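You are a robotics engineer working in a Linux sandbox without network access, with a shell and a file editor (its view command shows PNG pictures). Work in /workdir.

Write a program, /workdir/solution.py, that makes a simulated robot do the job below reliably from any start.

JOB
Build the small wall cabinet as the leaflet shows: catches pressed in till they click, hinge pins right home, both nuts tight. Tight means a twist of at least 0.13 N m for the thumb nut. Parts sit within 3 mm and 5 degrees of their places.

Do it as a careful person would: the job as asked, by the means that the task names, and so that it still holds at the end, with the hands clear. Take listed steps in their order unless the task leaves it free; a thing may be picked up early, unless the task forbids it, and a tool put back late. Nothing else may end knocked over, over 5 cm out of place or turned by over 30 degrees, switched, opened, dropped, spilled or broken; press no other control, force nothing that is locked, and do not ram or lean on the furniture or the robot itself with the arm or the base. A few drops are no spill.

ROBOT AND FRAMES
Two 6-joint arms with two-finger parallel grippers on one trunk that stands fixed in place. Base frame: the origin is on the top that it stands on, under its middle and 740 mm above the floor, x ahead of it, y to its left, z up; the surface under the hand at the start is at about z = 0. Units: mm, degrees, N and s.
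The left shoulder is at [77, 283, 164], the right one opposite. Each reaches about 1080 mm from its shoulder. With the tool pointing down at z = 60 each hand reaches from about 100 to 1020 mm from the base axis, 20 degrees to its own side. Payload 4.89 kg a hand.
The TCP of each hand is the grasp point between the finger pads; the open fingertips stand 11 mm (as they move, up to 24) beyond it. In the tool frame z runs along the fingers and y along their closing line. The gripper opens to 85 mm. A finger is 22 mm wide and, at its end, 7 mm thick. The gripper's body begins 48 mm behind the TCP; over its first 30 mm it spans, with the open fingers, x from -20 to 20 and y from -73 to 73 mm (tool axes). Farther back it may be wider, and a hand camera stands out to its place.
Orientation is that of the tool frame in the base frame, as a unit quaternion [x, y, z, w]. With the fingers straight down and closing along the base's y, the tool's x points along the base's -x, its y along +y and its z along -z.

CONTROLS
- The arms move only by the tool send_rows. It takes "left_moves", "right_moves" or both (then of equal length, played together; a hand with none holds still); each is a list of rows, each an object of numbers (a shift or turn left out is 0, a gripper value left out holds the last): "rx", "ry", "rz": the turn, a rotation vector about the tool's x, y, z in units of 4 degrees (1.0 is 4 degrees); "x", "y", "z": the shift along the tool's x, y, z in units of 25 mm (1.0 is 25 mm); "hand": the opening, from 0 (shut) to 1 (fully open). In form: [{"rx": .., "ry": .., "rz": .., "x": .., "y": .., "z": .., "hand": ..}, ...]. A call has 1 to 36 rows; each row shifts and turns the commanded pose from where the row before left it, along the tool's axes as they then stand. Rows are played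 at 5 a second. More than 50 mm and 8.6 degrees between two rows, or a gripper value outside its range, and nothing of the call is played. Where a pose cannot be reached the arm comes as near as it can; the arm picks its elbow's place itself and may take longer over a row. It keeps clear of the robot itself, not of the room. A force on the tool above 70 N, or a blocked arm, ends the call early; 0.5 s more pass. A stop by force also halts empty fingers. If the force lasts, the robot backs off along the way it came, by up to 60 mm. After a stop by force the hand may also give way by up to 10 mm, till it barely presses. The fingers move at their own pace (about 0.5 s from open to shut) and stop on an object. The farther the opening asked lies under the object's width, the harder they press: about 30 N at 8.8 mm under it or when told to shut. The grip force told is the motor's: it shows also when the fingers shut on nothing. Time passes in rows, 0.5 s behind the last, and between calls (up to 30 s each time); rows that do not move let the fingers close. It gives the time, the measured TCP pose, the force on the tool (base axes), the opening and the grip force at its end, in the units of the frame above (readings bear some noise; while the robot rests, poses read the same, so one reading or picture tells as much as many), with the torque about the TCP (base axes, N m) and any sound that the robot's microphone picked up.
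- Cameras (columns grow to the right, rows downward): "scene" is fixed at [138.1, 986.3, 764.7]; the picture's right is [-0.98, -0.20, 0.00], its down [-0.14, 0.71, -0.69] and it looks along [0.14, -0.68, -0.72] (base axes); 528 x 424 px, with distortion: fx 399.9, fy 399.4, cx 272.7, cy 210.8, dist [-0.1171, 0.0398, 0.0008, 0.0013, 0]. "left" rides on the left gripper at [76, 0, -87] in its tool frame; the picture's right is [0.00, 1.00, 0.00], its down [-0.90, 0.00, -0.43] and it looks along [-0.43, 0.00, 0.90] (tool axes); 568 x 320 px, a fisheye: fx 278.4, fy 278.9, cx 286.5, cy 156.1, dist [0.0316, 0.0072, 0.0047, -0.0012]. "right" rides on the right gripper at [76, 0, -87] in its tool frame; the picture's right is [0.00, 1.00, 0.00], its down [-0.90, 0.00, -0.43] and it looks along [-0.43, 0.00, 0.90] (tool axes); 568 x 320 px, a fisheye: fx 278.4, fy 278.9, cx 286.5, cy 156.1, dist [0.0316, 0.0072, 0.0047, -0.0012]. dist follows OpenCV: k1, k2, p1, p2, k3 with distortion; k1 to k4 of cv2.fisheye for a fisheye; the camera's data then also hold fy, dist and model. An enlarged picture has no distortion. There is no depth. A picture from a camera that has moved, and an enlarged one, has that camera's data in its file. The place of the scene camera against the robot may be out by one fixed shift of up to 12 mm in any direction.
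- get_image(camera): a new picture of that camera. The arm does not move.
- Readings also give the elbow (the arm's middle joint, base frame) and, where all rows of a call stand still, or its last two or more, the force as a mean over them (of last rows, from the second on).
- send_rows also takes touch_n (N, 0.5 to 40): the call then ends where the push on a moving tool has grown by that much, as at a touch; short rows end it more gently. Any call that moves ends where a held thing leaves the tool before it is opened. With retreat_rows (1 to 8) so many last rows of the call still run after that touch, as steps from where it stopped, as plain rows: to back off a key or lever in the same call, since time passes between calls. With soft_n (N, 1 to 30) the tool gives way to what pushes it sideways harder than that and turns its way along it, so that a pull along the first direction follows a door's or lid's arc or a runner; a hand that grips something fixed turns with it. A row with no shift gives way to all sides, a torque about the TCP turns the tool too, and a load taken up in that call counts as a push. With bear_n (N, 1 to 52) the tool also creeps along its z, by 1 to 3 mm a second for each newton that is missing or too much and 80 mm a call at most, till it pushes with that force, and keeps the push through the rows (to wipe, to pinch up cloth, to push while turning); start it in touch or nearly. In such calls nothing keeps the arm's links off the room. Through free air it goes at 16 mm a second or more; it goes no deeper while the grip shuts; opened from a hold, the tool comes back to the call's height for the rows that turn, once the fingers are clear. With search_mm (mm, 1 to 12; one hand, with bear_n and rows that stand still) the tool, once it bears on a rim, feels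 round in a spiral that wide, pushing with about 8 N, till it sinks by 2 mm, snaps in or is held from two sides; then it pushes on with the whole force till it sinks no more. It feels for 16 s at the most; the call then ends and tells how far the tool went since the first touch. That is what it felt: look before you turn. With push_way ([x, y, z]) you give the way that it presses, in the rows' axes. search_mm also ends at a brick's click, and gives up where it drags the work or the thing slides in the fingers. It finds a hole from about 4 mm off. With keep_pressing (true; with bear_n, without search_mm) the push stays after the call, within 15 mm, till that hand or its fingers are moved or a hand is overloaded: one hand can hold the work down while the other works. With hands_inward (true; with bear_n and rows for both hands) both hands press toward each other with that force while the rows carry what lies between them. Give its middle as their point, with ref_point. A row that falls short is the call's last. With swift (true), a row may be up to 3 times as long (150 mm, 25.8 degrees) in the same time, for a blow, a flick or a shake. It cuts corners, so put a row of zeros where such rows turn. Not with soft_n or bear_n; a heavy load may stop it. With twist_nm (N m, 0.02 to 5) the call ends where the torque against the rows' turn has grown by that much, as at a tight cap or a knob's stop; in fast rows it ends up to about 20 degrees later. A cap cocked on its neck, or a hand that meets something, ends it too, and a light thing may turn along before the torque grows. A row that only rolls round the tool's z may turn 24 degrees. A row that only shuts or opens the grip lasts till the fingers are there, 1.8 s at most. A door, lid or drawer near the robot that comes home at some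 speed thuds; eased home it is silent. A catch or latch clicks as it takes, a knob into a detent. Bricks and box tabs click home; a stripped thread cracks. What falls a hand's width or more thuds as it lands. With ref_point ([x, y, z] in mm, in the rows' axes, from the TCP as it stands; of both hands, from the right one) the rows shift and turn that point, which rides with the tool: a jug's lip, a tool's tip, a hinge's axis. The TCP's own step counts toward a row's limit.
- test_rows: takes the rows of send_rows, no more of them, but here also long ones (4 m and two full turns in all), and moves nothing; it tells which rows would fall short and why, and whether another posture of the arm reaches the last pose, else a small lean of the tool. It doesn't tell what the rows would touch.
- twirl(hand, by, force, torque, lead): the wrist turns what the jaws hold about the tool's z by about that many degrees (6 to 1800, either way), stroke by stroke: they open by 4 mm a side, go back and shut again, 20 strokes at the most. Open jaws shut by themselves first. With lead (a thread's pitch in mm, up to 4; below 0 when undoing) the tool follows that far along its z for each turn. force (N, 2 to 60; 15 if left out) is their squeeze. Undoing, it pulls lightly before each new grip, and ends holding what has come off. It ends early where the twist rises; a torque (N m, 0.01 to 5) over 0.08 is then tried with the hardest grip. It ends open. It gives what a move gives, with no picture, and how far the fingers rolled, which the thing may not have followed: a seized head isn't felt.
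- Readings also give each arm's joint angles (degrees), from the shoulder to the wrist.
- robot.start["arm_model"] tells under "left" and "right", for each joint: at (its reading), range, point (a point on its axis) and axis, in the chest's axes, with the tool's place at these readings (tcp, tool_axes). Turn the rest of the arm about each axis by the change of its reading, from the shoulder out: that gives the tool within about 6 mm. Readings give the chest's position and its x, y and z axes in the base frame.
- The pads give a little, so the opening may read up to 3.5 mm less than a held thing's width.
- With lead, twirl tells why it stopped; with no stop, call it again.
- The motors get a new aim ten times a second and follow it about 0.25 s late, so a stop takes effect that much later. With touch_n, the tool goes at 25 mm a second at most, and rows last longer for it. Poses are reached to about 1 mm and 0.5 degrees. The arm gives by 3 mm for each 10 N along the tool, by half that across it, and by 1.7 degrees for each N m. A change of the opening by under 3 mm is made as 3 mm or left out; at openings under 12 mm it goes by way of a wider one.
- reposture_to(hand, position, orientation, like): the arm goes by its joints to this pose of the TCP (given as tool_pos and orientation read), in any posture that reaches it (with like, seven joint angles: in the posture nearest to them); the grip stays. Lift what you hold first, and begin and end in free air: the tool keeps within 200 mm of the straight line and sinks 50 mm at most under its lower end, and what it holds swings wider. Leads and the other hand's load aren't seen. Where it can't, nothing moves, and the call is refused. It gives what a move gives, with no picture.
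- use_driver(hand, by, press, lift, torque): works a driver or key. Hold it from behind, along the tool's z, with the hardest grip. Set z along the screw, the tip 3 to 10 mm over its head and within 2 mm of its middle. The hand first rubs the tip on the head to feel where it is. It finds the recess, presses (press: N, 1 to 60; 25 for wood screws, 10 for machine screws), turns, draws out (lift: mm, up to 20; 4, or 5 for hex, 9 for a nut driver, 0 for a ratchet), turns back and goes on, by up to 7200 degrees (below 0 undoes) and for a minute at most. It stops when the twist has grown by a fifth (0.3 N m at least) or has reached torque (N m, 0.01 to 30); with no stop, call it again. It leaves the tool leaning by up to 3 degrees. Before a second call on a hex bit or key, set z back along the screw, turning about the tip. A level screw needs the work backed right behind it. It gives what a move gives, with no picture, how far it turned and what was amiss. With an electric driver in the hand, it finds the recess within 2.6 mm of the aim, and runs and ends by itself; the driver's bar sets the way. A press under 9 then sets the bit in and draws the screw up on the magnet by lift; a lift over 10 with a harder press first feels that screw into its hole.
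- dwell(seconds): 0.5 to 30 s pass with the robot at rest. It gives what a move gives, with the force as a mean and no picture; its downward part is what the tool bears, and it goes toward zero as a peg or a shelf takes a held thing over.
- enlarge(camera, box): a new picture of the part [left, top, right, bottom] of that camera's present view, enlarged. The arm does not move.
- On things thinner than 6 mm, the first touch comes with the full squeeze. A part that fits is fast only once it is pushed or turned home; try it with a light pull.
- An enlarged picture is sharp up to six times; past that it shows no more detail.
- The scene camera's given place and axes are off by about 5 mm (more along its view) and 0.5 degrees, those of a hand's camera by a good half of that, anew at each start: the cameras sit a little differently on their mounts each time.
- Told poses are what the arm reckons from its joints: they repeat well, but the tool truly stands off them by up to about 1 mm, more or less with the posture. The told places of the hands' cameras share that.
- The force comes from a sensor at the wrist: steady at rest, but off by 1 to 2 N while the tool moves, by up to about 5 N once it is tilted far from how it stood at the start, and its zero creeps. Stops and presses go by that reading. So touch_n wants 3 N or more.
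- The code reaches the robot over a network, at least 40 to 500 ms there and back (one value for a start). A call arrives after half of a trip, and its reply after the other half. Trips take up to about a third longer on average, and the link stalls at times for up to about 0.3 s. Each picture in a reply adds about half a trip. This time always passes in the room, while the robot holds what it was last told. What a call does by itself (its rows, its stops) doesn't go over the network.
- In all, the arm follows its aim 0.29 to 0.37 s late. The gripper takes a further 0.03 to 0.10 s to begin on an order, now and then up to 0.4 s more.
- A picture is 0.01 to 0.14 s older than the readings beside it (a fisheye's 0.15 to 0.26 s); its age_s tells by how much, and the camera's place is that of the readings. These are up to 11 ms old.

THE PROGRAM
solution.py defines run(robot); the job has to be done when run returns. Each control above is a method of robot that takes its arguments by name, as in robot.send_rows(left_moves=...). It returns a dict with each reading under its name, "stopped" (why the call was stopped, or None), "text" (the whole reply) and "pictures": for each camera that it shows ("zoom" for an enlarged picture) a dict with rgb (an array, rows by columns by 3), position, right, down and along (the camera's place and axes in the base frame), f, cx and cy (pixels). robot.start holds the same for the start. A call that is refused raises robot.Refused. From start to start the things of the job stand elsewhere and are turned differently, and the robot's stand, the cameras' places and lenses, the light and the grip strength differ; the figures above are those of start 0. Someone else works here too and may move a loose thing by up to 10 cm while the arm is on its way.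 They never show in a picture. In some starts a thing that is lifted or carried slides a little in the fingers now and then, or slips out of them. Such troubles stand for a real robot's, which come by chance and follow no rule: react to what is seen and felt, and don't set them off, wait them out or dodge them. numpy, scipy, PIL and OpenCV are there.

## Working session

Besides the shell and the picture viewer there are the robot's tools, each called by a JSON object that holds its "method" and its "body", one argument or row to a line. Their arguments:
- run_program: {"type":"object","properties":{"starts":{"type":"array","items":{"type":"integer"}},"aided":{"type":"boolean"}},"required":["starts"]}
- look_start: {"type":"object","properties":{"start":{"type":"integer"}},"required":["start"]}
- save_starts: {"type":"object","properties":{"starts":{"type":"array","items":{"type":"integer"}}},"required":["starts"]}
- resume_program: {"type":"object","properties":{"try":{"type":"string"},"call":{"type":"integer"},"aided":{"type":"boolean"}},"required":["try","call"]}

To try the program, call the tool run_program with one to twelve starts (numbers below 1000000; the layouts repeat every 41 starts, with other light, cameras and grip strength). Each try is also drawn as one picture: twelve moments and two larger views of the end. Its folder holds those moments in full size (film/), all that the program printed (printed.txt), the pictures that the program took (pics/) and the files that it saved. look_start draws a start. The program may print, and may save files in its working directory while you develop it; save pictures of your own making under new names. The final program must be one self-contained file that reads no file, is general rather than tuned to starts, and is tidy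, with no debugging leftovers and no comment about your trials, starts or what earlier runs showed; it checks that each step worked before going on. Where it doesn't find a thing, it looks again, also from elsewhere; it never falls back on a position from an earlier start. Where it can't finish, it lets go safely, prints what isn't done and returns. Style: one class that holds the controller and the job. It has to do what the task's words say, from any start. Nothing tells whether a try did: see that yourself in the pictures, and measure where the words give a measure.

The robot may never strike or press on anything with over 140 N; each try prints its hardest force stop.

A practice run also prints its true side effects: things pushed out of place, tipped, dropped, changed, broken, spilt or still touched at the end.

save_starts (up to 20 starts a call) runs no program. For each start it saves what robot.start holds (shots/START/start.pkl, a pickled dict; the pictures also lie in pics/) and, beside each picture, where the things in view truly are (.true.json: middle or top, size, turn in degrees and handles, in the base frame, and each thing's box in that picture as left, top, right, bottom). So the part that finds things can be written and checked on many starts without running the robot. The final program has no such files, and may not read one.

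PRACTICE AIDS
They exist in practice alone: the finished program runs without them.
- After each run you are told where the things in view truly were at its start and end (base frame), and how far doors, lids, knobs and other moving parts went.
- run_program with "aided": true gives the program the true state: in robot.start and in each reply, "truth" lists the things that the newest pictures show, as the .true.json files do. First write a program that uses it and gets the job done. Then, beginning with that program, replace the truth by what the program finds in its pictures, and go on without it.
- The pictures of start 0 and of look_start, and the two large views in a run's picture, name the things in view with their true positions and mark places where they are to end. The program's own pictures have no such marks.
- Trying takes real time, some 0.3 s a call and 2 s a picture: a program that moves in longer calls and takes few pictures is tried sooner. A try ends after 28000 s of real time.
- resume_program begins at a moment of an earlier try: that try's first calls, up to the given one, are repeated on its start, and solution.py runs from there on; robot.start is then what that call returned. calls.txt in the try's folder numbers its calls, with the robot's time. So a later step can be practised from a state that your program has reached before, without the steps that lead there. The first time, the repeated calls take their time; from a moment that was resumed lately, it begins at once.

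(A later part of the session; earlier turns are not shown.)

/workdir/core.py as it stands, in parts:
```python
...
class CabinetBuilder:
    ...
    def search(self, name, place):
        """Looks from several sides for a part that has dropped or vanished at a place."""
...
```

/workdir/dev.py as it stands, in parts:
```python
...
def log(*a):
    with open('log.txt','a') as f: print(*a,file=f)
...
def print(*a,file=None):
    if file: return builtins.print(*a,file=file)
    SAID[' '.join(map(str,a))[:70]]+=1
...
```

```bash
cd /workdir && cat lg.sh show.py off.py rp.py ed.py mkexp.py x_plan.py x_d2_body.py; cat dt.py | head -40; ls runs | tail -14
```

```text
#!/bin/bash
# lg.sh run from to : condensed log
sed -n "/$2/,/${3:-NEVER}/p" runs/$1/log.txt | sed -E 's/np\.float64\(([^)]*)\)/\1/g; s/array\(//g; s/ +/ /g; s/stopped in row [0-9]+ \((left|right) hand\): //; s/send_ //; s/, /,/g' | sed -E "s#(/ )?hardest press of base,trunk or arm so far: [0-9]+ N( / stops so far: [0-9]+)?##; s#(/ )?stops so far: [0-9]+##" | grep -v "^ *#[0-9]* [0-9]*s .*w [0-9.]* | *$" | grep -v " stock " | cut -c1-${W:-210}
from off import *
# show.py cols size run:calls ...
ims=[];labs=[]
for a in sys.argv[3:]:
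    run,_,c=a.partition(':'); raw=run.endswith('!'); run=glob.glob('runs/'+run.rstrip('!'))[0]
    for p in pick(run,[int(x) for x in c.split(',') if x]): ims.append(p['rgb'] if raw else overlay(p)); labs.append('%s #%d %s'%(run[5:],p['call'],p['tag']))
sheet(ims,cols=int(sys.argv[1]),size=int(sys.argv[2]),labels=labs)
import glob, pickle, os, sys, json
import numpy as np, cv2
from PIL import Image, ImageDraw
from core import *
np.set_printoptions(precision=2, suppress=True, linewidth=170)
class R: start=pickle.load(open('/workdir/shots/9/start.pkl','rb'))
def builder(): return CabinetBuilder(R)
def shots(run):
    fs=sorted(glob.glob(run+'/p[0-9]*.pkl'),key=lambda f:int(os.path.basename(f)[1:-4])); ims=sorted(glob.glob(run+'/pics/*zoom.png'),key=lambda f:int(os.path.basename(f).split('_')[0]))
    out=[]
    for f,i in zip(fs,ims[len(ims)-len(fs):]):
        p=pickle.load(open(f,'rb')); p['rgb']=np.array(Image.open(i).convert('RGB'),np.float32); p['file']=i; out.append(p)
        if 'free' in p: p['free']=np.unpackbits(p['free']).reshape(568,568)
        else:
            s=builder(); s.state=dict(s.state); h=p['hand']; o=OTHER[h]; s.state[h+'_gripper_width']=p['width']; T=s.parked(o)
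            s.state[o+'_tool_pos']=T[:3,3]; s.state[o+'_orientation']=Rotation.from_matrix(T[:3,:3]).as_quat(); p['free']=s.free_view(p,False)
    return out
def draw(s,p,items,scale=1,crop=None):
    im=Image.fromarray(p['rgb'].astype('u1')).resize((568*scale,568*scale),Image.BICUBIC); d=ImageDraw.Draw(im); allp=[]
    for T,outline,*col in items:
        Tc=inv(s.camera(p))@T; e=outline(inv(Tc)[:3,3]); P=at(Tc,e[:,:3]); ok=s.in_sight(p,P)
        for (u,v),o in zip((s.project(p,P)+.5)*scale-.5,ok):
            d.ellipse([u-.6,v-.6,u+.6,v+.6],fill=(col[0] if col else (255,0,0)) if o else (0,120,255)); allp.append((u,v))
    if crop:
        a=np.array(allp); c=(a.min(0)+a.max(0))/2; im=im.crop((c[0]-crop,c[1]-crop,c[0]+crop,c[1]+crop))
    return im
def sheet(ims,out='view/a.png',cols=4,size=400,labels=None):
    rows=(len(ims)+cols-1)//cols; M=Image.new('RGB',(cols*size,rows*size))
    for k,i in enumerate(ims):
        if isinstance(i,np.ndarray): i=Image.fromarray(i.clip(0,255).astype('u1'))
        i=i.resize((size,size*i.height//i.width),Image.LANCZOS)
        if labels: ImageDraw.Draw(i).text((3,3),str(labels[k]),fill=(255,255,0))
        M.paste(i,(k%cols*size,k//cols*size))
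    M.save(out)
def truth_cab(p):
    c=[t for t in p['truth'] if t['name']=='small cabinet'][0]
    return frame((*c['centre'][:2],0),c['yaw'])@shift(0,6.75,0)
def overlay(p,names=None,scale=2):
    s=builder(); s.mount[p['hand']]=p['mount']; items=[]
    for n,pose,seat,in_hand,held in p['things']:
        if KINDS[n].outline and (names is None or n in names): items.append((p['tool']@in_hand if held else pose,KINDS[n].outline,(0,255,0) if held else (255,0,0)))
    return draw(s,p,items,scale)
def pick(run,calls): 
    P={p['call']:p for p in shots(run)}; return [P[c] for c in calls] if calls else list(P.values())
from off import *
def load(run,label,left=None,right=None):
    s=builder(); s.state=dict(s.state); s.__dict__.update(pickle.load(open('runs/%s/state_%s.pkl'%(run,label),'rb')))
    for h,T in(('left',left),('right',right)): put(s,h,s.parked(h) if T is None else T)
    return s
def put(s,h,T): s.state[h+'_tool_pos']=T[:3,3].copy(); s.state[h+'_orientation']=Rotation.from_matrix(T[:3,:3]).as_quat()
def sub(p,*pairs):
    p='/workdir/src/'+p; s=open(p).read()
    for a,b in zip(pairs[::2],pairs[1::2]):
        assert a in s,(p,a)
        s=s.replace(a,b)
    open(p,'w').write(s)
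def block(p,start,end,new):
    p='/workdir/src/'+p; s=open(p).read(); i=s.index(start); j=s.index(end,i+1) if end else len(s)
    open(p,'w').write(s[:i]+new+s[j:])
"""mkexp.py LAST|- [state.pkl|-] [extra.py] : builds a dev solution.py that stops after step LAST, optionally resumed"""
import sys,pickle,base64,subprocess,zlib
a=sys.argv[1:]+['-']*3
t='\nDev.LAST=%r\n'%a[0]
if a[2]!='-': t+=open(a[2]).read()
if a[1]!='-':
    t+='BLOB=%r\ndef run(robot): play(Dev.resume(robot,BLOB))\n'%base64.b64encode(zlib.compress(open(a[1],'rb').read()))
    print('resume at call',pickle.load(open(a[1],'rb'))['ncall'])
else: t+='def run(robot): play(Dev(robot))\n'
open('exp.py','w').write(t); subprocess.run(['./build.sh','exp.py'])
PLAN={0:('early',{'catch 1':[1],'shelf 1':[4],'divider':[3],'rail 2':[3]}),
3:('early',{'catch 2':[3],'shelf 2':[5],'rail 1':[6]}),
7:('early',{'catch 1':[12],'shelf 1':[2],'divider':[5],'rail 3':[2]}),
12:('early',{'catch 2':[0],'divider':[7],'rail 1':[1],'rail 3':[12]}),
17:('early',{'catch 1':[5],'shelf 2':[3],'divider':[2],'rail 2':[5]}),
20:('early',{'catch 2':[2],'shelf 1':[7],'rail 1':[4]}),
5:('late',{'spacer 1':[2],'nut 1':[1]}),
14:('late',{'spacer 2':[0],'pull bar':[3],'nut 2':[3]}),
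2:('late',{'door':[1],'hinge pin 2':[2],'nut 1':[4]}),
11:('late',{'hinge pin 1':[1],'spacer 1':[4],'nut 2':[0]}),
29:('late',{'spacer 2':[12],'pull bar':[1],'nut 1':[2]}),
15:('late',{'hinge pin 2':[4],'spacer 1':[1],'nut 1':[12]})}
EARLY=('catch 1','catch 2','shelf 1','shelf 2','divider','rail 1','rail 2','rail 3')
_init=Dev.__init__
def init(s,robot):
    _init(s,robot); s.armed=None; s.plan={}; s.layout=None
Dev.__init__=init
_prep=Dev.prepare
def prep(s):
    _prep(s)
    if s.layout is None:
        c=at(s.cabinet.pose,(0,-6.75,0))[:2]; s.layout=min(PLAN,key=lambda n:norm(c-CABS[n]))
        mode,s.plan=PLAN.get(s.layout,('all',{})); s.note('layout',s.layout,mode,s.plan)
        if mode=='early': s.LAST='rail 3'
        if mode=='late': s.SKIP=EARLY
Dev.prepare=prep
_take=Dev.take
def take(s,*a):
    _take(s,*a)
    if s.plan.get(s.tag):
        k=s.plan[s.tag].pop(0)
        if k is not None: s.armed=k
Dev.take=take
_send=Dev.send
def send(s,hand,rows,**o):
    t=s.held[hand]
    if s.armed is not None and t is not None and len(rows)>3 and not o:
        k=min(s.armed,len(rows)-3); s.armed=None
        rows=[dict(r) for r in rows[:k+2]]+[{}]; rows[k]['hand']=min((t.width+5)/85,1); s.note('INJECT',t.name,k)
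        s.call('send_rows',**{hand+'_moves':rows}); rows=[{'hand':0}]
    return _send(s,hand,rows,**o)
Dev.send=send
Dev.GO_ON=True
"""offline test of find_dropped on run 027"""
from off import *
import time
C=pickle.load(open('cases.pkl','rb')); want=sys.argv[1].split(','); only=sys.argv[2].split(',') if len(sys.argv)>2 else None
ims=[];labs=[]
for r,n,pl,calls,T in C:
    if n not in want or only and r[14:] not in only: continue
    ps=pick(r,calls); s=builder(); s.calibrated=set(HANDS)
    for p in ps: s.mount[p['hand']]=p['mount']
    for nm,pose,seat,ih,held in ps[0]['things']: s.add(nm,pose)
    part={'catch':'standing catch'}.get(n,n); notes=[]; s.note=lambda *w:notes.append(w)

    k=len(s.things); t0=time.time(); s.find_dropped(part,ps)
    print(r[14:],n,[(t['centre'],t['tilt']) for t in T],'%.0fs'%(time.time()-t0),'=>',[(t.name,t.pose[:3,3].round().tolist(),len(t.views)) for t in s.things[k:]],'\n     ',*notes[0][1:5],sep=' ',flush=True)
    ims.append(draw(s,ps[0],[(t.pose,KINDS[t.name].outline,(255,0,255)) for t in s.things[k:]],2)); labs.append(r[14:]+' '+n)
sheet(ims,'view/%s.png'%want[0],cols=5,size=380,labels=labs)
032_start227
032_start234
033_start246
033_start248
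033_start249
033_start251
033_start253
033_start257
033_start258
033_start260
033_start261
033_start263
033_start266
033_start275
```

```bash
cd /workdir && for r in 248 257; do echo == $r; grep -n -E "pin (examine|exam)|dropped\?|SETBACK|LOST|^== " runs/033_start$r/log.txt | cut -c1-220 | head -60; done
```

```text
== 248
1:== looking over the table at call 1, 1 s, cpu 1
10:== making room at call 53, 121 s, cpu 88
12:== door at call 54, 122 s, cpu 88
20:#72 LOST door [365.8 639.5 226.6]
21:#73 SETBACK door the door slipped out of the fingers
22:#88 dropped? door 0.83 [309. 721.  30.] door 0.83 [309. 721.  30.] door 0.83 [309. 721.  30.] door 0.83 [309. 721.  30.] door 0.83 [309. 721.  30.] door 0.66 [267. 717.  30.]
38:== hinge pin 1 at call 122, 260 s, cpu 108
40:#125 pin examine [(np.float64(1.7), np.float64(0.58), array([214.6, 211.3,  24. ]), np.float64(90.0), np.float64(0.0))]
58:== hinge pin 2 at call 153, 313 s, cpu 112
60:#156 pin examine [(np.float64(1.0), np.float64(0.67), array([214.9, 532.8,  24. ]), np.float64(-90.4), np.float64(0.0))]
65:#168 LOST pin [283.9 495.4 141.7]
66:#169 SETBACK hinge pin 2 the pin slipped out of the fingers
67:#181 dropped? pin 0.87 [305. 485.   6.] pin 0.87 [305. 485.   5.] pin 0.86 [305. 485.   7.] pin 0.85 [305. 485.   4.] pin 0.82 [303. 486.  15.] pin 0.78 [302. 486.  17.]
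69:#184 pin examine []
70:#184 SETBACK hinge pin 2 the pin was not where it had been seen
75:#200 dropped? pin 0.72 [305. 486.   7.] pin 0.72 [305. 486.   7.] pin 0.70 [305. 484.   6.] pin 0.67 [302. 486.  19.] pin 0.50 [297. 479.  31.] pin 0.49 [297. 478.  34.]
77:#203 pin examine freely 0.63 [304.8 485.7   6.3] [-0.   0.2 -0.3] [0.  3.8 1.5]
86:#223 pin examine [(np.float64(1.5), np.float64(0.89), array([255.9,   1.1,   4.8]), np.float64(59.0), np.float64(-4.4))]
104:== spacer 1 at call 252, 529 s, cpu 162
112:#266 SETBACK spacer 1 the spacer was not where it had been seen
123:== spacer 2 at call 287, 587 s, cpu 165
134:== pull bar at call 309, 627 s, cpu 167
147:== nut 1 at call 331, 669 s, cpu 170
155:#351 LOST nut [236.8  55.5 131.1]
156:#352 SETBACK nut 1 the nut slipped out of the fingers
157:#370 dropped? nut 0.91 [219. 116.   8.] nut 0.91 [219. 116.   8.] nut 0.91 [219. 116.   8.] nut 0.91 [219. 116.   8.] nut 0.91 [219. 116.   9.] lying nut 0.78 [220. 115.   8.]
173:== nut 2 at call 397, 954 s, cpu 200
197:== clearing the left hand at call 441, 1190 s, cpu 208
198:== clearing the right hand at call 444, 1196 s, cpu 208
199:== end 1196 s, cpu 208
== 257
1:== looking over the table at call 1, 1 s, cpu 1
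10:== making room at call 53, 132 s, cpu 81
12:== door at call 54, 133 s, cpu 81
34:#107 SETBACK door the cabinet was not found
39:#113 SETBACK door the cabinet was not found
44:#119 SETBACK door the cabinet was not found
49:#125 SETBACK door the cabinet was not found
54:#131 SETBACK door the cabinet was not found
59:#137 SETBACK door the cabinet was not found
64:#143 SETBACK door the cabinet was not found
69:#149 SETBACK door the cabinet was not found
74:#155 SETBACK door the cabinet was not found
79:#161 SETBACK door the cabinet was not found
80:== hinge pin 1 at call 162, 403 s, cpu 163
82:#165 pin examine [(np.float64(5.5), np.float64(0.65), array([221.5, 112.2,  24. ]), np.float64(91.4), np.float64(0.0))]
88:#175 LOST pin [267.5 129.7 147.7]
89:#176 SETBACK hinge pin 1 the pin slipped out of the fingers
90:#191 dropped? pin 0.89 [281. 147.   4.] pin 0.89 [280. 147.   5.] pin 0.88 [281. 147.   3.] pin 0.88 [281. 147.   3.] pin 0.87 [281. 147.   3.] pin 0.84 [277. 145.  11.]
96:#202 pin examine [(np.float64(6.1), np.float64(0.56), array([214.2, 434.6,  24. ]), np.float64(-88.8), np.float64(0.0))]
106:#225 pin examine [(np.float64(4.4), np.float64(0.82), array([225.5, -74.6,   4.7]), np.float64(87.7), np.float64(-4.4))]
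124:== hinge pin 2 at call 254, 683 s, cpu 262
126:#260 pin examine [(np.float64(0.6), np.float64(0.89), array([280.4, 147.5,   4.8]), np.float64(116.0), np.float64(-4.4))]
130:#267 pin examine [(np.float64(0.1), np.float64(0.79), array([280.4, 147.4,   4.9]), np.float64(116.2), np.float64(-4.4))]
131:#267 SETBACK hinge pin 2 the grip missed the pin
133:#272 pin examine [(np.float64(1.4), np.float64(0.86), array([279. , 147.4,   4.9]), np.float64(116.1), np.float64(-4.4))]
143:#293 pin examine []
144:#296 pin examine [(np.float64(29.0), np.float64(0.98), array([255.1, -59.8,   4.9]), np.float64(39.1), np.float64(-4.4))]
145:#296 SETBACK hinge pin 2 the pin was not where it had been seen
147:#299 pin examine [(np.float64(0.6), np.float64(0.8), array([255.2, -59.2,   4.7]), np.float64(38.8), np.float64(-4.4))]
156:#315 SETBACK hinge pin 2 the cabinet was not found
162:#324 SETBACK hinge pin 2 the cabinet was not found
168:#333 SETBACK hinge pin 2 the cabinet was not found
174:#342 SETBACK hinge pin 2 the cabinet was not found
180:#351 SETBACK hinge pin 2 the cabinet was not found
186:#360 SETBACK hinge pin 2 the cabinet was not found
192:#369 SETBACK hinge pin 2 the cabinet was not found
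198:#378 SETBACK hinge pin 2 the cabinet was not found
203:== spacer 1 at call 390, 1019 s, cpu 341
211:#406 LOST spacer [224.8  84.5 183.2]
212:#407 SETBACK spacer 1 the spacer slipped out of the fingers
213:#422 dropped? spacer 0.93 [170.  82.   9.] spacer 0.93 [170.  82.   9.] spacer 0.93 [170.  82.   9.] spacer 0.93 [170.  82.   9.] spacer 0.93 [170.  82.  10.] lying spacer 0.79 [316.  92. 100.]
224:#441 SETBACK spacer 1 the cabinet was not found
230:#450 SETBACK spacer 1 the cabinet was not found
236:#459 SETBACK spacer 1 the cabinet was not found
242:#468 SETBACK spacer 1 the cabinet was not found
248:#477 SETBACK spacer 1 the cabinet was not found
254:#486 SETBACK spacer 1 the cabinet was not found
260:#495 SETBACK spacer 1 the cabinet was not found
266:#504 SETBACK spacer 1 the cabinet was not found
272:#513 SETBACK spacer 1 the cabinet was not found
276:== spacer 2 at call 524, 1304 s, cpu 424
287:#544 SETBACK spacer 2 the cabinet was not found
293:#553 SETBACK spacer 2 the cabinet was not found
299:#562 SETBACK spacer 2 the cabinet was not found
305:#571 SETBACK spacer 2 the cabinet was not found
311:#580 SETBACK spacer 2 the cabinet was not found
317:#589 SETBACK spacer 2 the cabinet was not found
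323:#598 SETBACK spacer 2 the cabinet was not found
329:#607 SETBACK spacer 2 the cabinet was not found
335:#616 SETBACK spacer 2 the cabinet was not found
```

```bash
cd /workdir && python3 show.py 4 380 033_start248:184,203 033_start257:267,293,296 033_start248:266 && W=200 ./lg.sh 033_start257 "#260 " "#300" | head -30; W=220 ./lg.sh 033_start257 "#90[0-9] " "#99[0-9]" | grep -v cabinet | head -50
```

```text
#260 pin examine [(0.6,0.89,[280.4,147.5,4.8]),116.0,-4.4)]
 #264 716s r touch_n=6 [268.4,145.8,47.4] F [1.2,0.4,-0.3] T [-0.03,0.2,-0.04] w 79.6 | touch; 
#264 grip 79.6 [ 1.2 0.4 -0.3] [ -0.79 0.36 -26.8 ]
#267 pin examine [(0.1,0.79,[280.4,147.4,4.9]),116.2,-4.4)]
#267 SETBACK hinge pin 2 the grip missed the pin
#271 pick pin left 815 lean 19 at [ 0. 4. 12.]
#272 pin examine [(1.4,0.86,[279. ,147.4,4.9]),116.1,-4.4)]
#277 grip 22.1 [-2.5 0.8 18.6] [-1.85 -1.25 -5.65]
 #286 776s l touch_n=3.5 [233.7,-77.0,31.5] F [-0.4,0.0,1.5] T [-0.01,-0.11,-0.01] w 22.1 | touch; 
 #287 777s l touch_n=5 [233.7,-77.0,31.5] F [-0.1,-0.4,1.6] T [0.05,-0.04,-0.01] w 22.1 | touch; 
 #288 778s l touch_n=7 [233.7,-77.0,31.5] F [-0.1,-0.1,1.1] T [0.01,-0.02,0.0] w 22.1 | touch; 
#288 down 3.75
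#292 pick pin left 871 lean 0 at [-29. -0. 20.]
#293 pin examine []
#296 pin examine [(29.0,0.98,[255.1,-59.8,4.9]),39.1,-4.4)]
#296 SETBACK hinge pin 2 the pin was not where it had been seen
#298 pick pin left 864 lean 4 at [-29. -0. 20.]
#299 pin examine [(0.6,0.8,[255.2,-59.2,4.7]),38.8,-4.4)]
#904 dropped? lying nut 0.74 [162. -54. 9.] lying nut 0.73 [162. -54. 9.] lying nut 0.66 [ 405. -197. 18.] lying nut 0.54 [ 308. -113. 97.] lying nut 0.53 [307. -87. 95.] lying nut 0.47 [306. -63. 101.]
#908 pick lying nut left 759 lean 50 at [18. 0. 15.]
#909 lying nut examine [(5.3,0.59,[159.9,-59.2,9.7]),-108.9,0.0)]
#915 grip 17.2 [-0.8 -1.1 1.4] [-0.13 0.57 0.35]
 #923 2250s l touch_n=3.5 [230.2,-159.9,31.4] F [-1.8,1.9,1.2] T [-0.19,-0.21,0.11] w 17.2 | touch; 
 #924 2252s l touch_n=5 [230.2,-159.7,31.4] F [-1.4,1.9,1.3] T [-0.19,-0.2,0.08] w 17.2 | touch; 
 #925 2253s l touch_n=7 [230.1,-159.6,31.3] F [-1.4,2.0,1.3] T [-0.22,-0.19,0.07] w 17.2 | touch; 
#925 down 5.01
#929 pick nut left 886 lean 0 at [-0. 0. 19.]
#930 nut examine []
#933 nut examine [(1.4,0.25,[ 228.9,-174.3,8.5]),-89.8,0.0)]
#933 SETBACK nut 2 the nut was not where it had been seen
#935 pick nut left 886 lean 0 at [-0. 0. 19.]
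#936 nut examine []
#936 SETBACK nut 2 the nut was not where it had been seen
#951 dropped? lying nut 0.76 [ 229. -176. 7.] lying nut 0.73 [ 230. -176. 10.] nut 0.49 [ 230. -176. 4.]
#953 pick lying nut left 795 lean 50 at [18. 0. 15.]
#954 lying nut examine []
#954 SETBACK nut 2 the lying nut was not where it had been seen
#969 dropped? lying nut 0.71 [ 405. -199. 17.] lying nut 0.62 [ 230. -176. 6.] lying nut 0.60 [ 229. -176. 10.] lying nut 0.56 [ 231. -174. 6.] nut 0.51 [ 230. -176. 5.] nut 0.48 [ 230. -176. 5.]
#971 pick lying nut left 847 lean 0 at [-0. -0. 16.]
#972 lying nut examine [(1.0,0.43,[ 405.8,-198.3,15.7]),-112.0,0.0)]
#977 grip 16.0 [-1. 0.3 0.7] [0.07 0.48 0.3 ]
#985 down -0.9
#989 pick lying nut left 798 lean 50 at [18. 0. 15.]
#990 lying nut examine []
```

View /workdir/view/a.png

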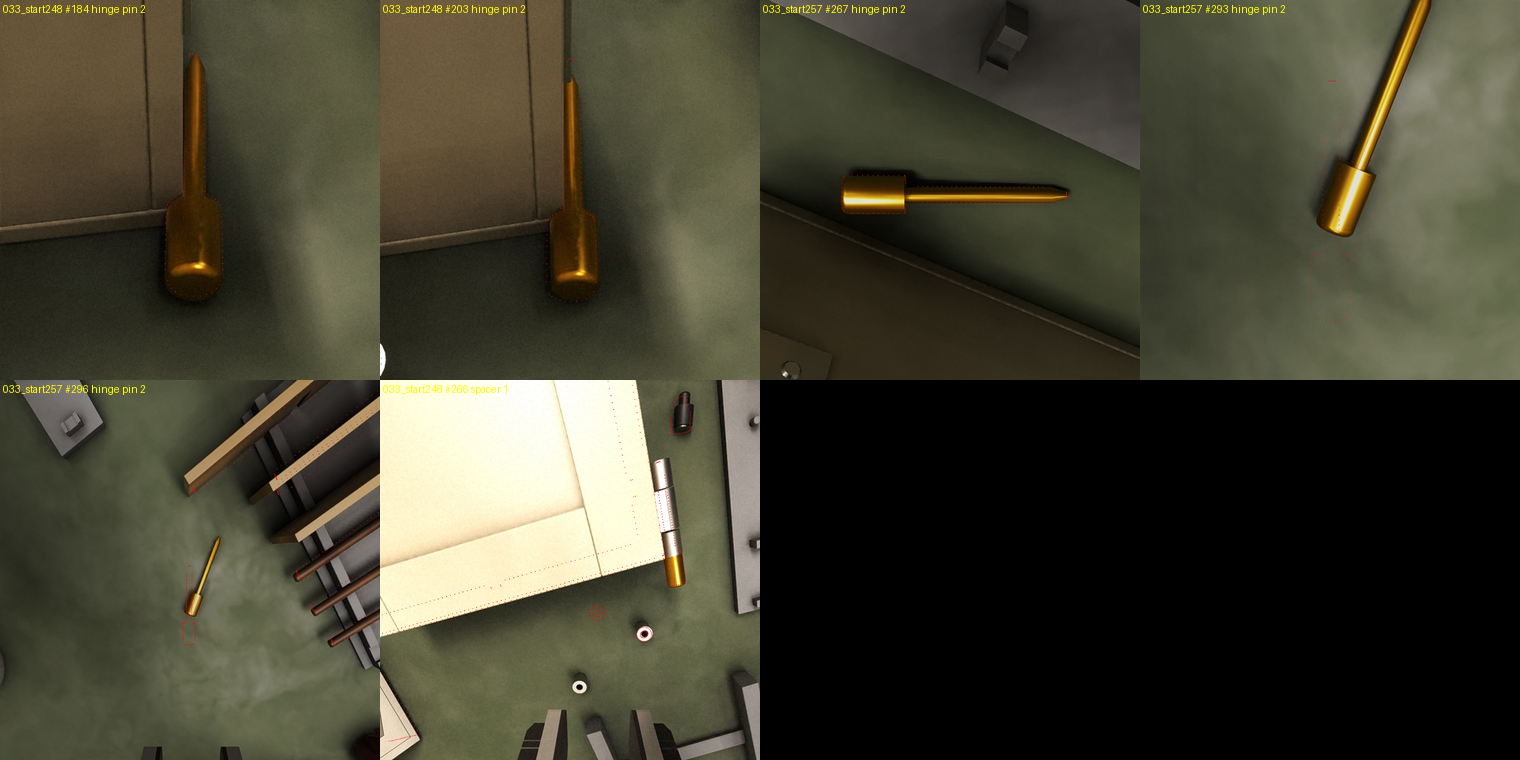

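```bash
cd /workdir && for r in 251 260 248 257 275 261; do echo == $r; W=190 ./lg.sh 033_start$r "== door" "== hinge pin 1" | grep -v "^#[0-9]* cabinet\|cabinet was not" | head -24; done
```

```text
== 251
== door at call 65,141 s,cpu 82
#67 pick door left 882 lean 0 at [48. 90. 38.]
#68 door examine [(6.7,0.99,[414.5,532.4,29.7]),171.9,0.0)]
#74 grip 5.6 [-0.4 0.6 0.5] [ 0.06 -0.06 0.21]
#77 held door 0.94 [-0.03 0.17 -0.07] [ 0.95 -0.19 -0.18]
#85 held door 0.92 [-0.01 0.11 -0.04] [ 0.11 0.13 -1.16]
#87 held door 0.94 [-0.01 0.09 0.09] [ 0.05 0.01 -0.1 ]
#93 relief 0.07 [-0.5 -0.1 -4.2] [ 0.32 -0.26 0.01]
 #94 212s l touch_n=5 [388.3,191.4,122.7] F [-0.8,0.5,-1.0] T [0.32,-0.04,0.05] w 5.6 | touch; 
#94 short 0.28 [-0.8 0.5 -1. ] [ 0.32 -0.04 0.05]
#99 lies 0.94 [-0.1 0. -0. ] [-0. -0.1 -0. ]
== hinge pin 1 at call 100,219 s,cpu 91
== 260
== door at call 65,141 s,cpu 83
#67 pick door left 887 lean 0 at [-48. 90. 38.]
#68 door examine [(2.0,0.71,[365.1,527.7,30.1]),177.0,0.0)]
#73 grip 5.5 [-0.4 0. 0.1] [0.15 0.28 0.06]
#76 held door 0.94 [-0.14 0.02 0.15] [0.34 0.19 0.18]
#82 held door 0.93 [-0.12 0.05 0.15] [ 0.06 -0.02 0.3 ]
#88 relief -0.16 [ 0.4 0. -3.3] [-0.39 -0.24 -0.02]
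 #89 193s l touch_n=5 [386.5,12.3,125.7] F [-0.6,0.7,-2.3] T [-0.07,-0.14,-0.01] w 5.5 | touch; 
#89 short 1.83 [-0.6 0.7 -2.3] [-0.07 -0.14 -0.01]
== hinge pin 1 at call 152,301 s,cpu 149
== 248
== door at call 54,122 s,cpu 88
#59 pick door left 883 lean 0 at [-48. 90. 38.]
#60 door examine [(2.3,0.99,[308.7,724. ,30.1]),-174.3,0.0)]
#66 grip 5.6 [0.3 1.2 0.6] [-0.37 0.13 0.33]
#69 held door 0.94 [-0.3 0.05 -0.06] [0.65 0.37 0.39]
#70 INJECT door 1
#72 LOST door [365.8 639.5 226.6]
#73 SETBACK door the door slipped out of the fingers
#88 dropped? door 0.83 [309. 721. 30.] door 0.83 [309. 721. 30.] door 0.83 [309. 721. 30.] door 0.83 [309. 721. 30.] door 0.83 [309. 721. 30.] door 0.66 [267. 717. 30.]
#90 pick door left 883 lean 0 at [-48. 90. 38.]
#91 door examine [(0.2,0.99,[309. ,721.1,30.3]),-174.0,0.0)]
#97 grip 5.6 [0.4 0.7 1.1] [0.04 0.26 0.54]
#100 held door 0.94 [-0.08 0.21 -0.14] [0.61 0.44 0.13]
#107 held door 0.94 [ 0.06 0.08 -4.77] [ 0.36 -0.79 6.21]
#109 held door 0.97 [0.09 0.16 0.18] [ 0.08 -0.01 0.48]
#115 relief -0.03 [ 0.3 1.1 -4.7] [ 0.16 -0.36 0. ]
 #116 250s l touch_n=5 [507.8,393.5,127.4] F [-0.1,0.6,-3.9] T [0.03,-0.32,-0.04] w 5.6 | touch; 
#116 short -0.02 [-0.1 0.6 -3.9] [ 0.03 -0.32 -0.04]
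#121 lies 0.92 [-0. 0. -0.] [ 0.1 -0. -0. ]
== hinge pin 1 at call 122,260 s,cpu 108
== 257
== door at call 54,133 s,cpu 81
#59 pick door left 882 lean 0 at [-48. 90. 38.]
#60 door examine [(2.5,0.8,[416.4,641.8,29.4]),167.0,0.0)]
#66 grip 5.7 [-0.4 1.7 1. ] [-0.49 -0.03 -0.1 ]
#69 held door 0.94 [-0.16 0.25 -0.62] [0.96 0.11 0.22]
#76 held door 0.92 [ 0.02 0.06 -0.04] [ 0.38 -0.68 4.97]
#78 held door 0.94 [ 0.05 0.14 -0.05] [ 0.03 -0.07 0.29]
#88 relief -0.3 [ 0.1 -0.5 -2.6] [ 0.28 -0.35 -0.01]
#90 held door 0.96 [-0.02 0.15 -0.1 ] [-0.56 1.11 5.85]
#92 held door 0.96 [ 0.03 0.11 -0.01] [0.03 0. 0.12]
#98 relief -0.16 [ 0.3 0.2 -2.3] [ 0.21 -0.28 0.01]
 #99 261s l touch_n=5 [510.5,277.7,125.3] F [0.3,0.4,-2.4] T [0.01,0.06,-0.01] w 5.2 | touch; 
#99 short 2.75 [ 0.3 0.4 -2.4] [ 0.01 0.06 -0.01]
== hinge pin 1 at call 162,403 s,cpu 163
== 275
== door at call 65,152 s,cpu 88
#67 pick door left 882 lean 0 at [-48. 90. 38.]
#68 door examine [(2.6,0.99,[445.3,442.5,30.4]),168.7,0.0)]
#73 grip 5.5 [0.5 0.4 1. ] [-0.38 -0.17 0.38]
#76 held door 0.94 [-0.48 0.08 -0.59] [0.66 0.26 0.44]
#84 held door 0.83 [-0.18 -0.05 -0.02] [ 0.46 -0.97 7.68]
#86 held door 0.88 [-0.19 -0.02 -0.01] [-0.05 -0.03 0.3 ]
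#92 relief 0.0 [ 0.3 -0.4 -3.6] [0.44 0.16 0.03]
 #93 232s l touch_n=5 [291.2,97.8,123.1] F [0.4,-0.8,-2.1] T [0.41,0.21,-0.01] w 5.5 | touch; 
#93 short -0.65 [ 0.4 -0.8 -2.1] [ 0.41 0.21 -0.01]
#98 lies 0.89 [-0. -0.1 -0. ] [ 0.1 -0.1 -0. ]
== hinge pin 1 at call 99,244 s,cpu 101
== 261
== door at call 53,118 s,cpu 85
#57 pick door left 883 lean 0 at [48. 90. 38.]
#58 door examine [(1.1,0.94,[410.7,542.8,29.8]),-161.9,0.0)]
#63 grip 5.6 [-1.2 -1.2 0.8] [0.22 0.01 0.39]
#66 held door 0.85 [ 0.23 0.09 -0.09] [ 0.74 -0.44 -0.29]
#72 held door 0.96 [ 0.36 0.11 -0.28] [ 0.12 0.3 -1.87]
#74 held door 0.94 [ 0.41 0.17 -0.13] [-0.04 0.01 -0.1 ]
#80 relief 0.02 [-0.3 -0.6 -4. ] [-0.19 -0.43 -0.02]
 #81 188s l touch_n=5 [486.8,111.6,122.7] F [0.7,0.0,-2.0] T [-0.16,-0.27,0.01] w 5.6 | touch; 
#81 short -0.68 [ 0.7 0. -2. ] [-0.16 -0.27 0.01]
#86 lies 0.92 [-0. 0. -0.] [ 0. -0. -0.]
== hinge pin 1 at call 87,196 s,cpu 93
```

```bash
cd /workdir && grep -h -E "relief" runs/0[23]*/log.txt | sed -E 's/np\.float64\(([^)]*)\)/\1/g' | awk '{print $3}' | sort -n | uniq -c | tr '\n' ';'; echo; for f in runs/0[23]*/log.txt; do grep -A3 -E "relief" $f | sed -E 's/np\.float64\(([^)]*)\)/\1/g' | grep -E "relief|short" | awk -v f=$(basename $(dirname $f)) '{printf "%s %s %s | ", (NR==1?f:""), $2, $3} END {if (NR) print ""}'; done
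```

```text
      1 -0.52;      1 -0.46;      1 -0.33;      1 -0.3;      2 -0.2;      2 -0.16;      2 -0.12;      1 -0.08;      2 -0.07;      2 -0.06;      2 -0.03;      3 0.0;      2 0.01;      3 0.02;      2 0.03;      2 0.04;      2 0.05;      1 0.06;      1 0.07;      1 0.09;
025_start42 relief -0.2 |  relief -0.03 |  short -0.3 | 
025_start43 relief 0.01 |  short 0.23 | 
025_start46 relief 0.0 |  short -0.1 | 
025_start47 relief 0.04 |  short -0.92 | 
025_start50 relief 0.01 |  short -0.27 | 
025_start55 relief -0.06 |  short 0.01 | 
026_start83 relief 0.03 |  short 0.22 | 
026_start87 relief -0.46 |  relief -0.08 |  short 0.13 | 
026_start91 relief 0.05 |  short -0.42 | 
026_start96 relief 0.09 |  short 0.54 | 
028_start125 relief -0.12 |  short 0.6 | 
028_start128 relief -0.06 |  short 0.02 | 
028_start131 relief 0.06 |  short -0.2 | 
028_start134 relief 0.04 |  short -0.08 | 
028_start140 relief 0.02 |  short -2.8 | 
028_start145 relief 0.05 |  short -0.68 | 
031_start169 relief -0.2 |  relief -0.33 |  relief 0.0 |  short 0.45 | 
031_start173 relief -0.52 |  relief -0.12 |  short -0.47 | 
031_start178 relief 0.03 |  short -0.09 | 
031_start186 relief 0.02 |  short -1.0 | 
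031_start193 relief -0.07 |  short -0.59 | 
032_start216 relief -0.07 |  short -1.37 | 
033_start248 relief -0.03 |  short -0.02 | 
033_start251 relief 0.07 |  short 0.28 | 
033_start257 relief -0.3 |  relief -0.16 |  short 2.75 | 
033_start260 relief -0.16 |  short 1.83 | 
033_start261 relief 0.02 |  short -0.68 | 
033_start275 relief 0.0 |  short -0.65 | 
```

```bash
cd /workdir && ls runs/033_start260/p0[89]*.pkl runs/033_start257/p10*.pkl; python3 show.py 4 380 033_start260:82,94 033_start257:92,104
```

```text
runs/033_start257/p1017.pkl
runs/033_start257/p1027.pkl
runs/033_start257/p1030.pkl
runs/033_start257/p1033.pkl
runs/033_start257/p1036.pkl
runs/033_start257/p1039.pkl
runs/033_start257/p104.pkl
runs/033_start257/p1042.pkl
runs/033_start257/p1045.pkl
runs/033_start257/p1048.pkl
runs/033_start257/p1051.pkl
runs/033_start257/p1054.pkl
runs/033_start257/p1057.pkl
runs/033_start257/p1060.pkl
runs/033_start257/p1063.pkl
runs/033_start257/p1066.pkl
runs/033_start257/p1069.pkl
runs/033_start257/p107.pkl
runs/033_start260/p082.pkl
runs/033_start260/p094.pkl
runs/033_start260/p097.pkl
```

View /workdir/view/a.png

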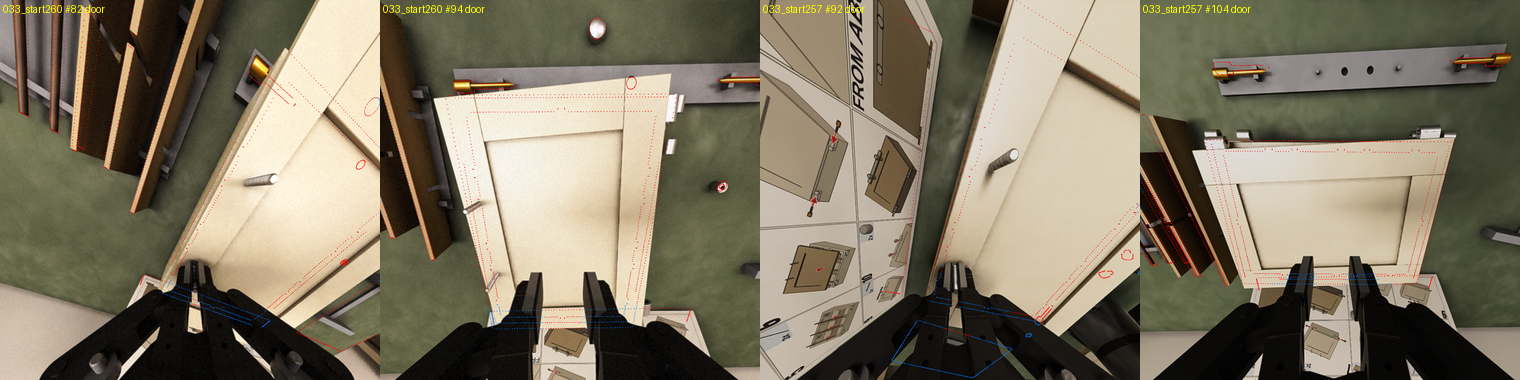

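```bash
cd /workdir && python3 show.py 4 380 '033_start257!:909,930,954,972' && python3 - <<'E'
import glob,re,collections
W=collections.defaultdict(list)
for f in sorted(glob.glob('runs/02[5-9]*/log.txt')+glob.glob('runs/03*/log.txt')):
    name=None
    for l in open(f):
        m=re.search(r'pick (.*?) (left|right) \d+ lean (\d+)',l)
        if m: name=m.group(1)
        m=re.search(r'  grip ([\d.]+) ',l)
        if m and name: W[name].append(float(m.group(1)))
for k,v in W.items(): print(k,sorted(collections.Counter(round(x,1) if x<30 else round(x) for x in v).items()))
E
```

```text
door [(0.0, 5), (5.4, 2), (5.5, 16), (5.6, 14), (5.7, 5), (5.8, 2)]
pin [(4.7, 1), (4.8, 3), (4.9, 1), (11.5, 18), (11.6, 12), (11.7, 3), (11.9, 10), (12.0, 30), (12.1, 9), (12.7, 1), (22.1, 1), (26.4, 1), (71, 4), (80, 1)]
spacer [(0.0, 3), (12.7, 2), (12.8, 3), (13.0, 1), (13.1, 1), (13.2, 4), (13.3, 7), (13.4, 2), (13.5, 3), (13.6, 6), (13.7, 9), (14.0, 8), (14.1, 4)]
bar [(0.0, 1), (15.9, 7), (16.0, 17), (16.1, 2), (16.4, 1), (16.5, 1), (16.8, 1), (26.6, 1)]
nut [(18.8, 1), (19.1, 2), (19.2, 7), (19.3, 1), (19.5, 12), (19.6, 19), (19.7, 4), (19.8, 1), (19.9, 3), (20.0, 17), (20.1, 1)]
standing catch [(13.5, 7), (13.6, 5), (13.7, 3), (14.0, 15), (14.1, 3)]
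rail [(7.4, 1), (7.5, 5), (7.6, 19), (7.7, 5), (8.0, 1), (8.2, 1), (18.8, 1), (19.2, 1)]
shelf [(5.9, 30), (6.0, 21), (6.1, 8)]
divider [(5.9, 8), (6.0, 9), (6.1, 4)]
lying catch [(13.5, 3), (13.6, 6), (13.7, 2), (13.9, 1), (14.0, 19), (14.1, 4), (20.3, 1), (20.4, 1), (23.6, 1), (25.2, 1), (25.5, 1), (26.0, 1)]
fallen shelf [(0.0, 3), (5.9, 1), (6.0, 1), (72, 2), (83, 1)]
lying spacer [(12.8, 1)]
upturned catch [(13.5, 1), (13.6, 1)]
lying nut [(16.0, 1), (17.2, 1)]
fallen divider [(5.9, 1), (58, 1)]
```

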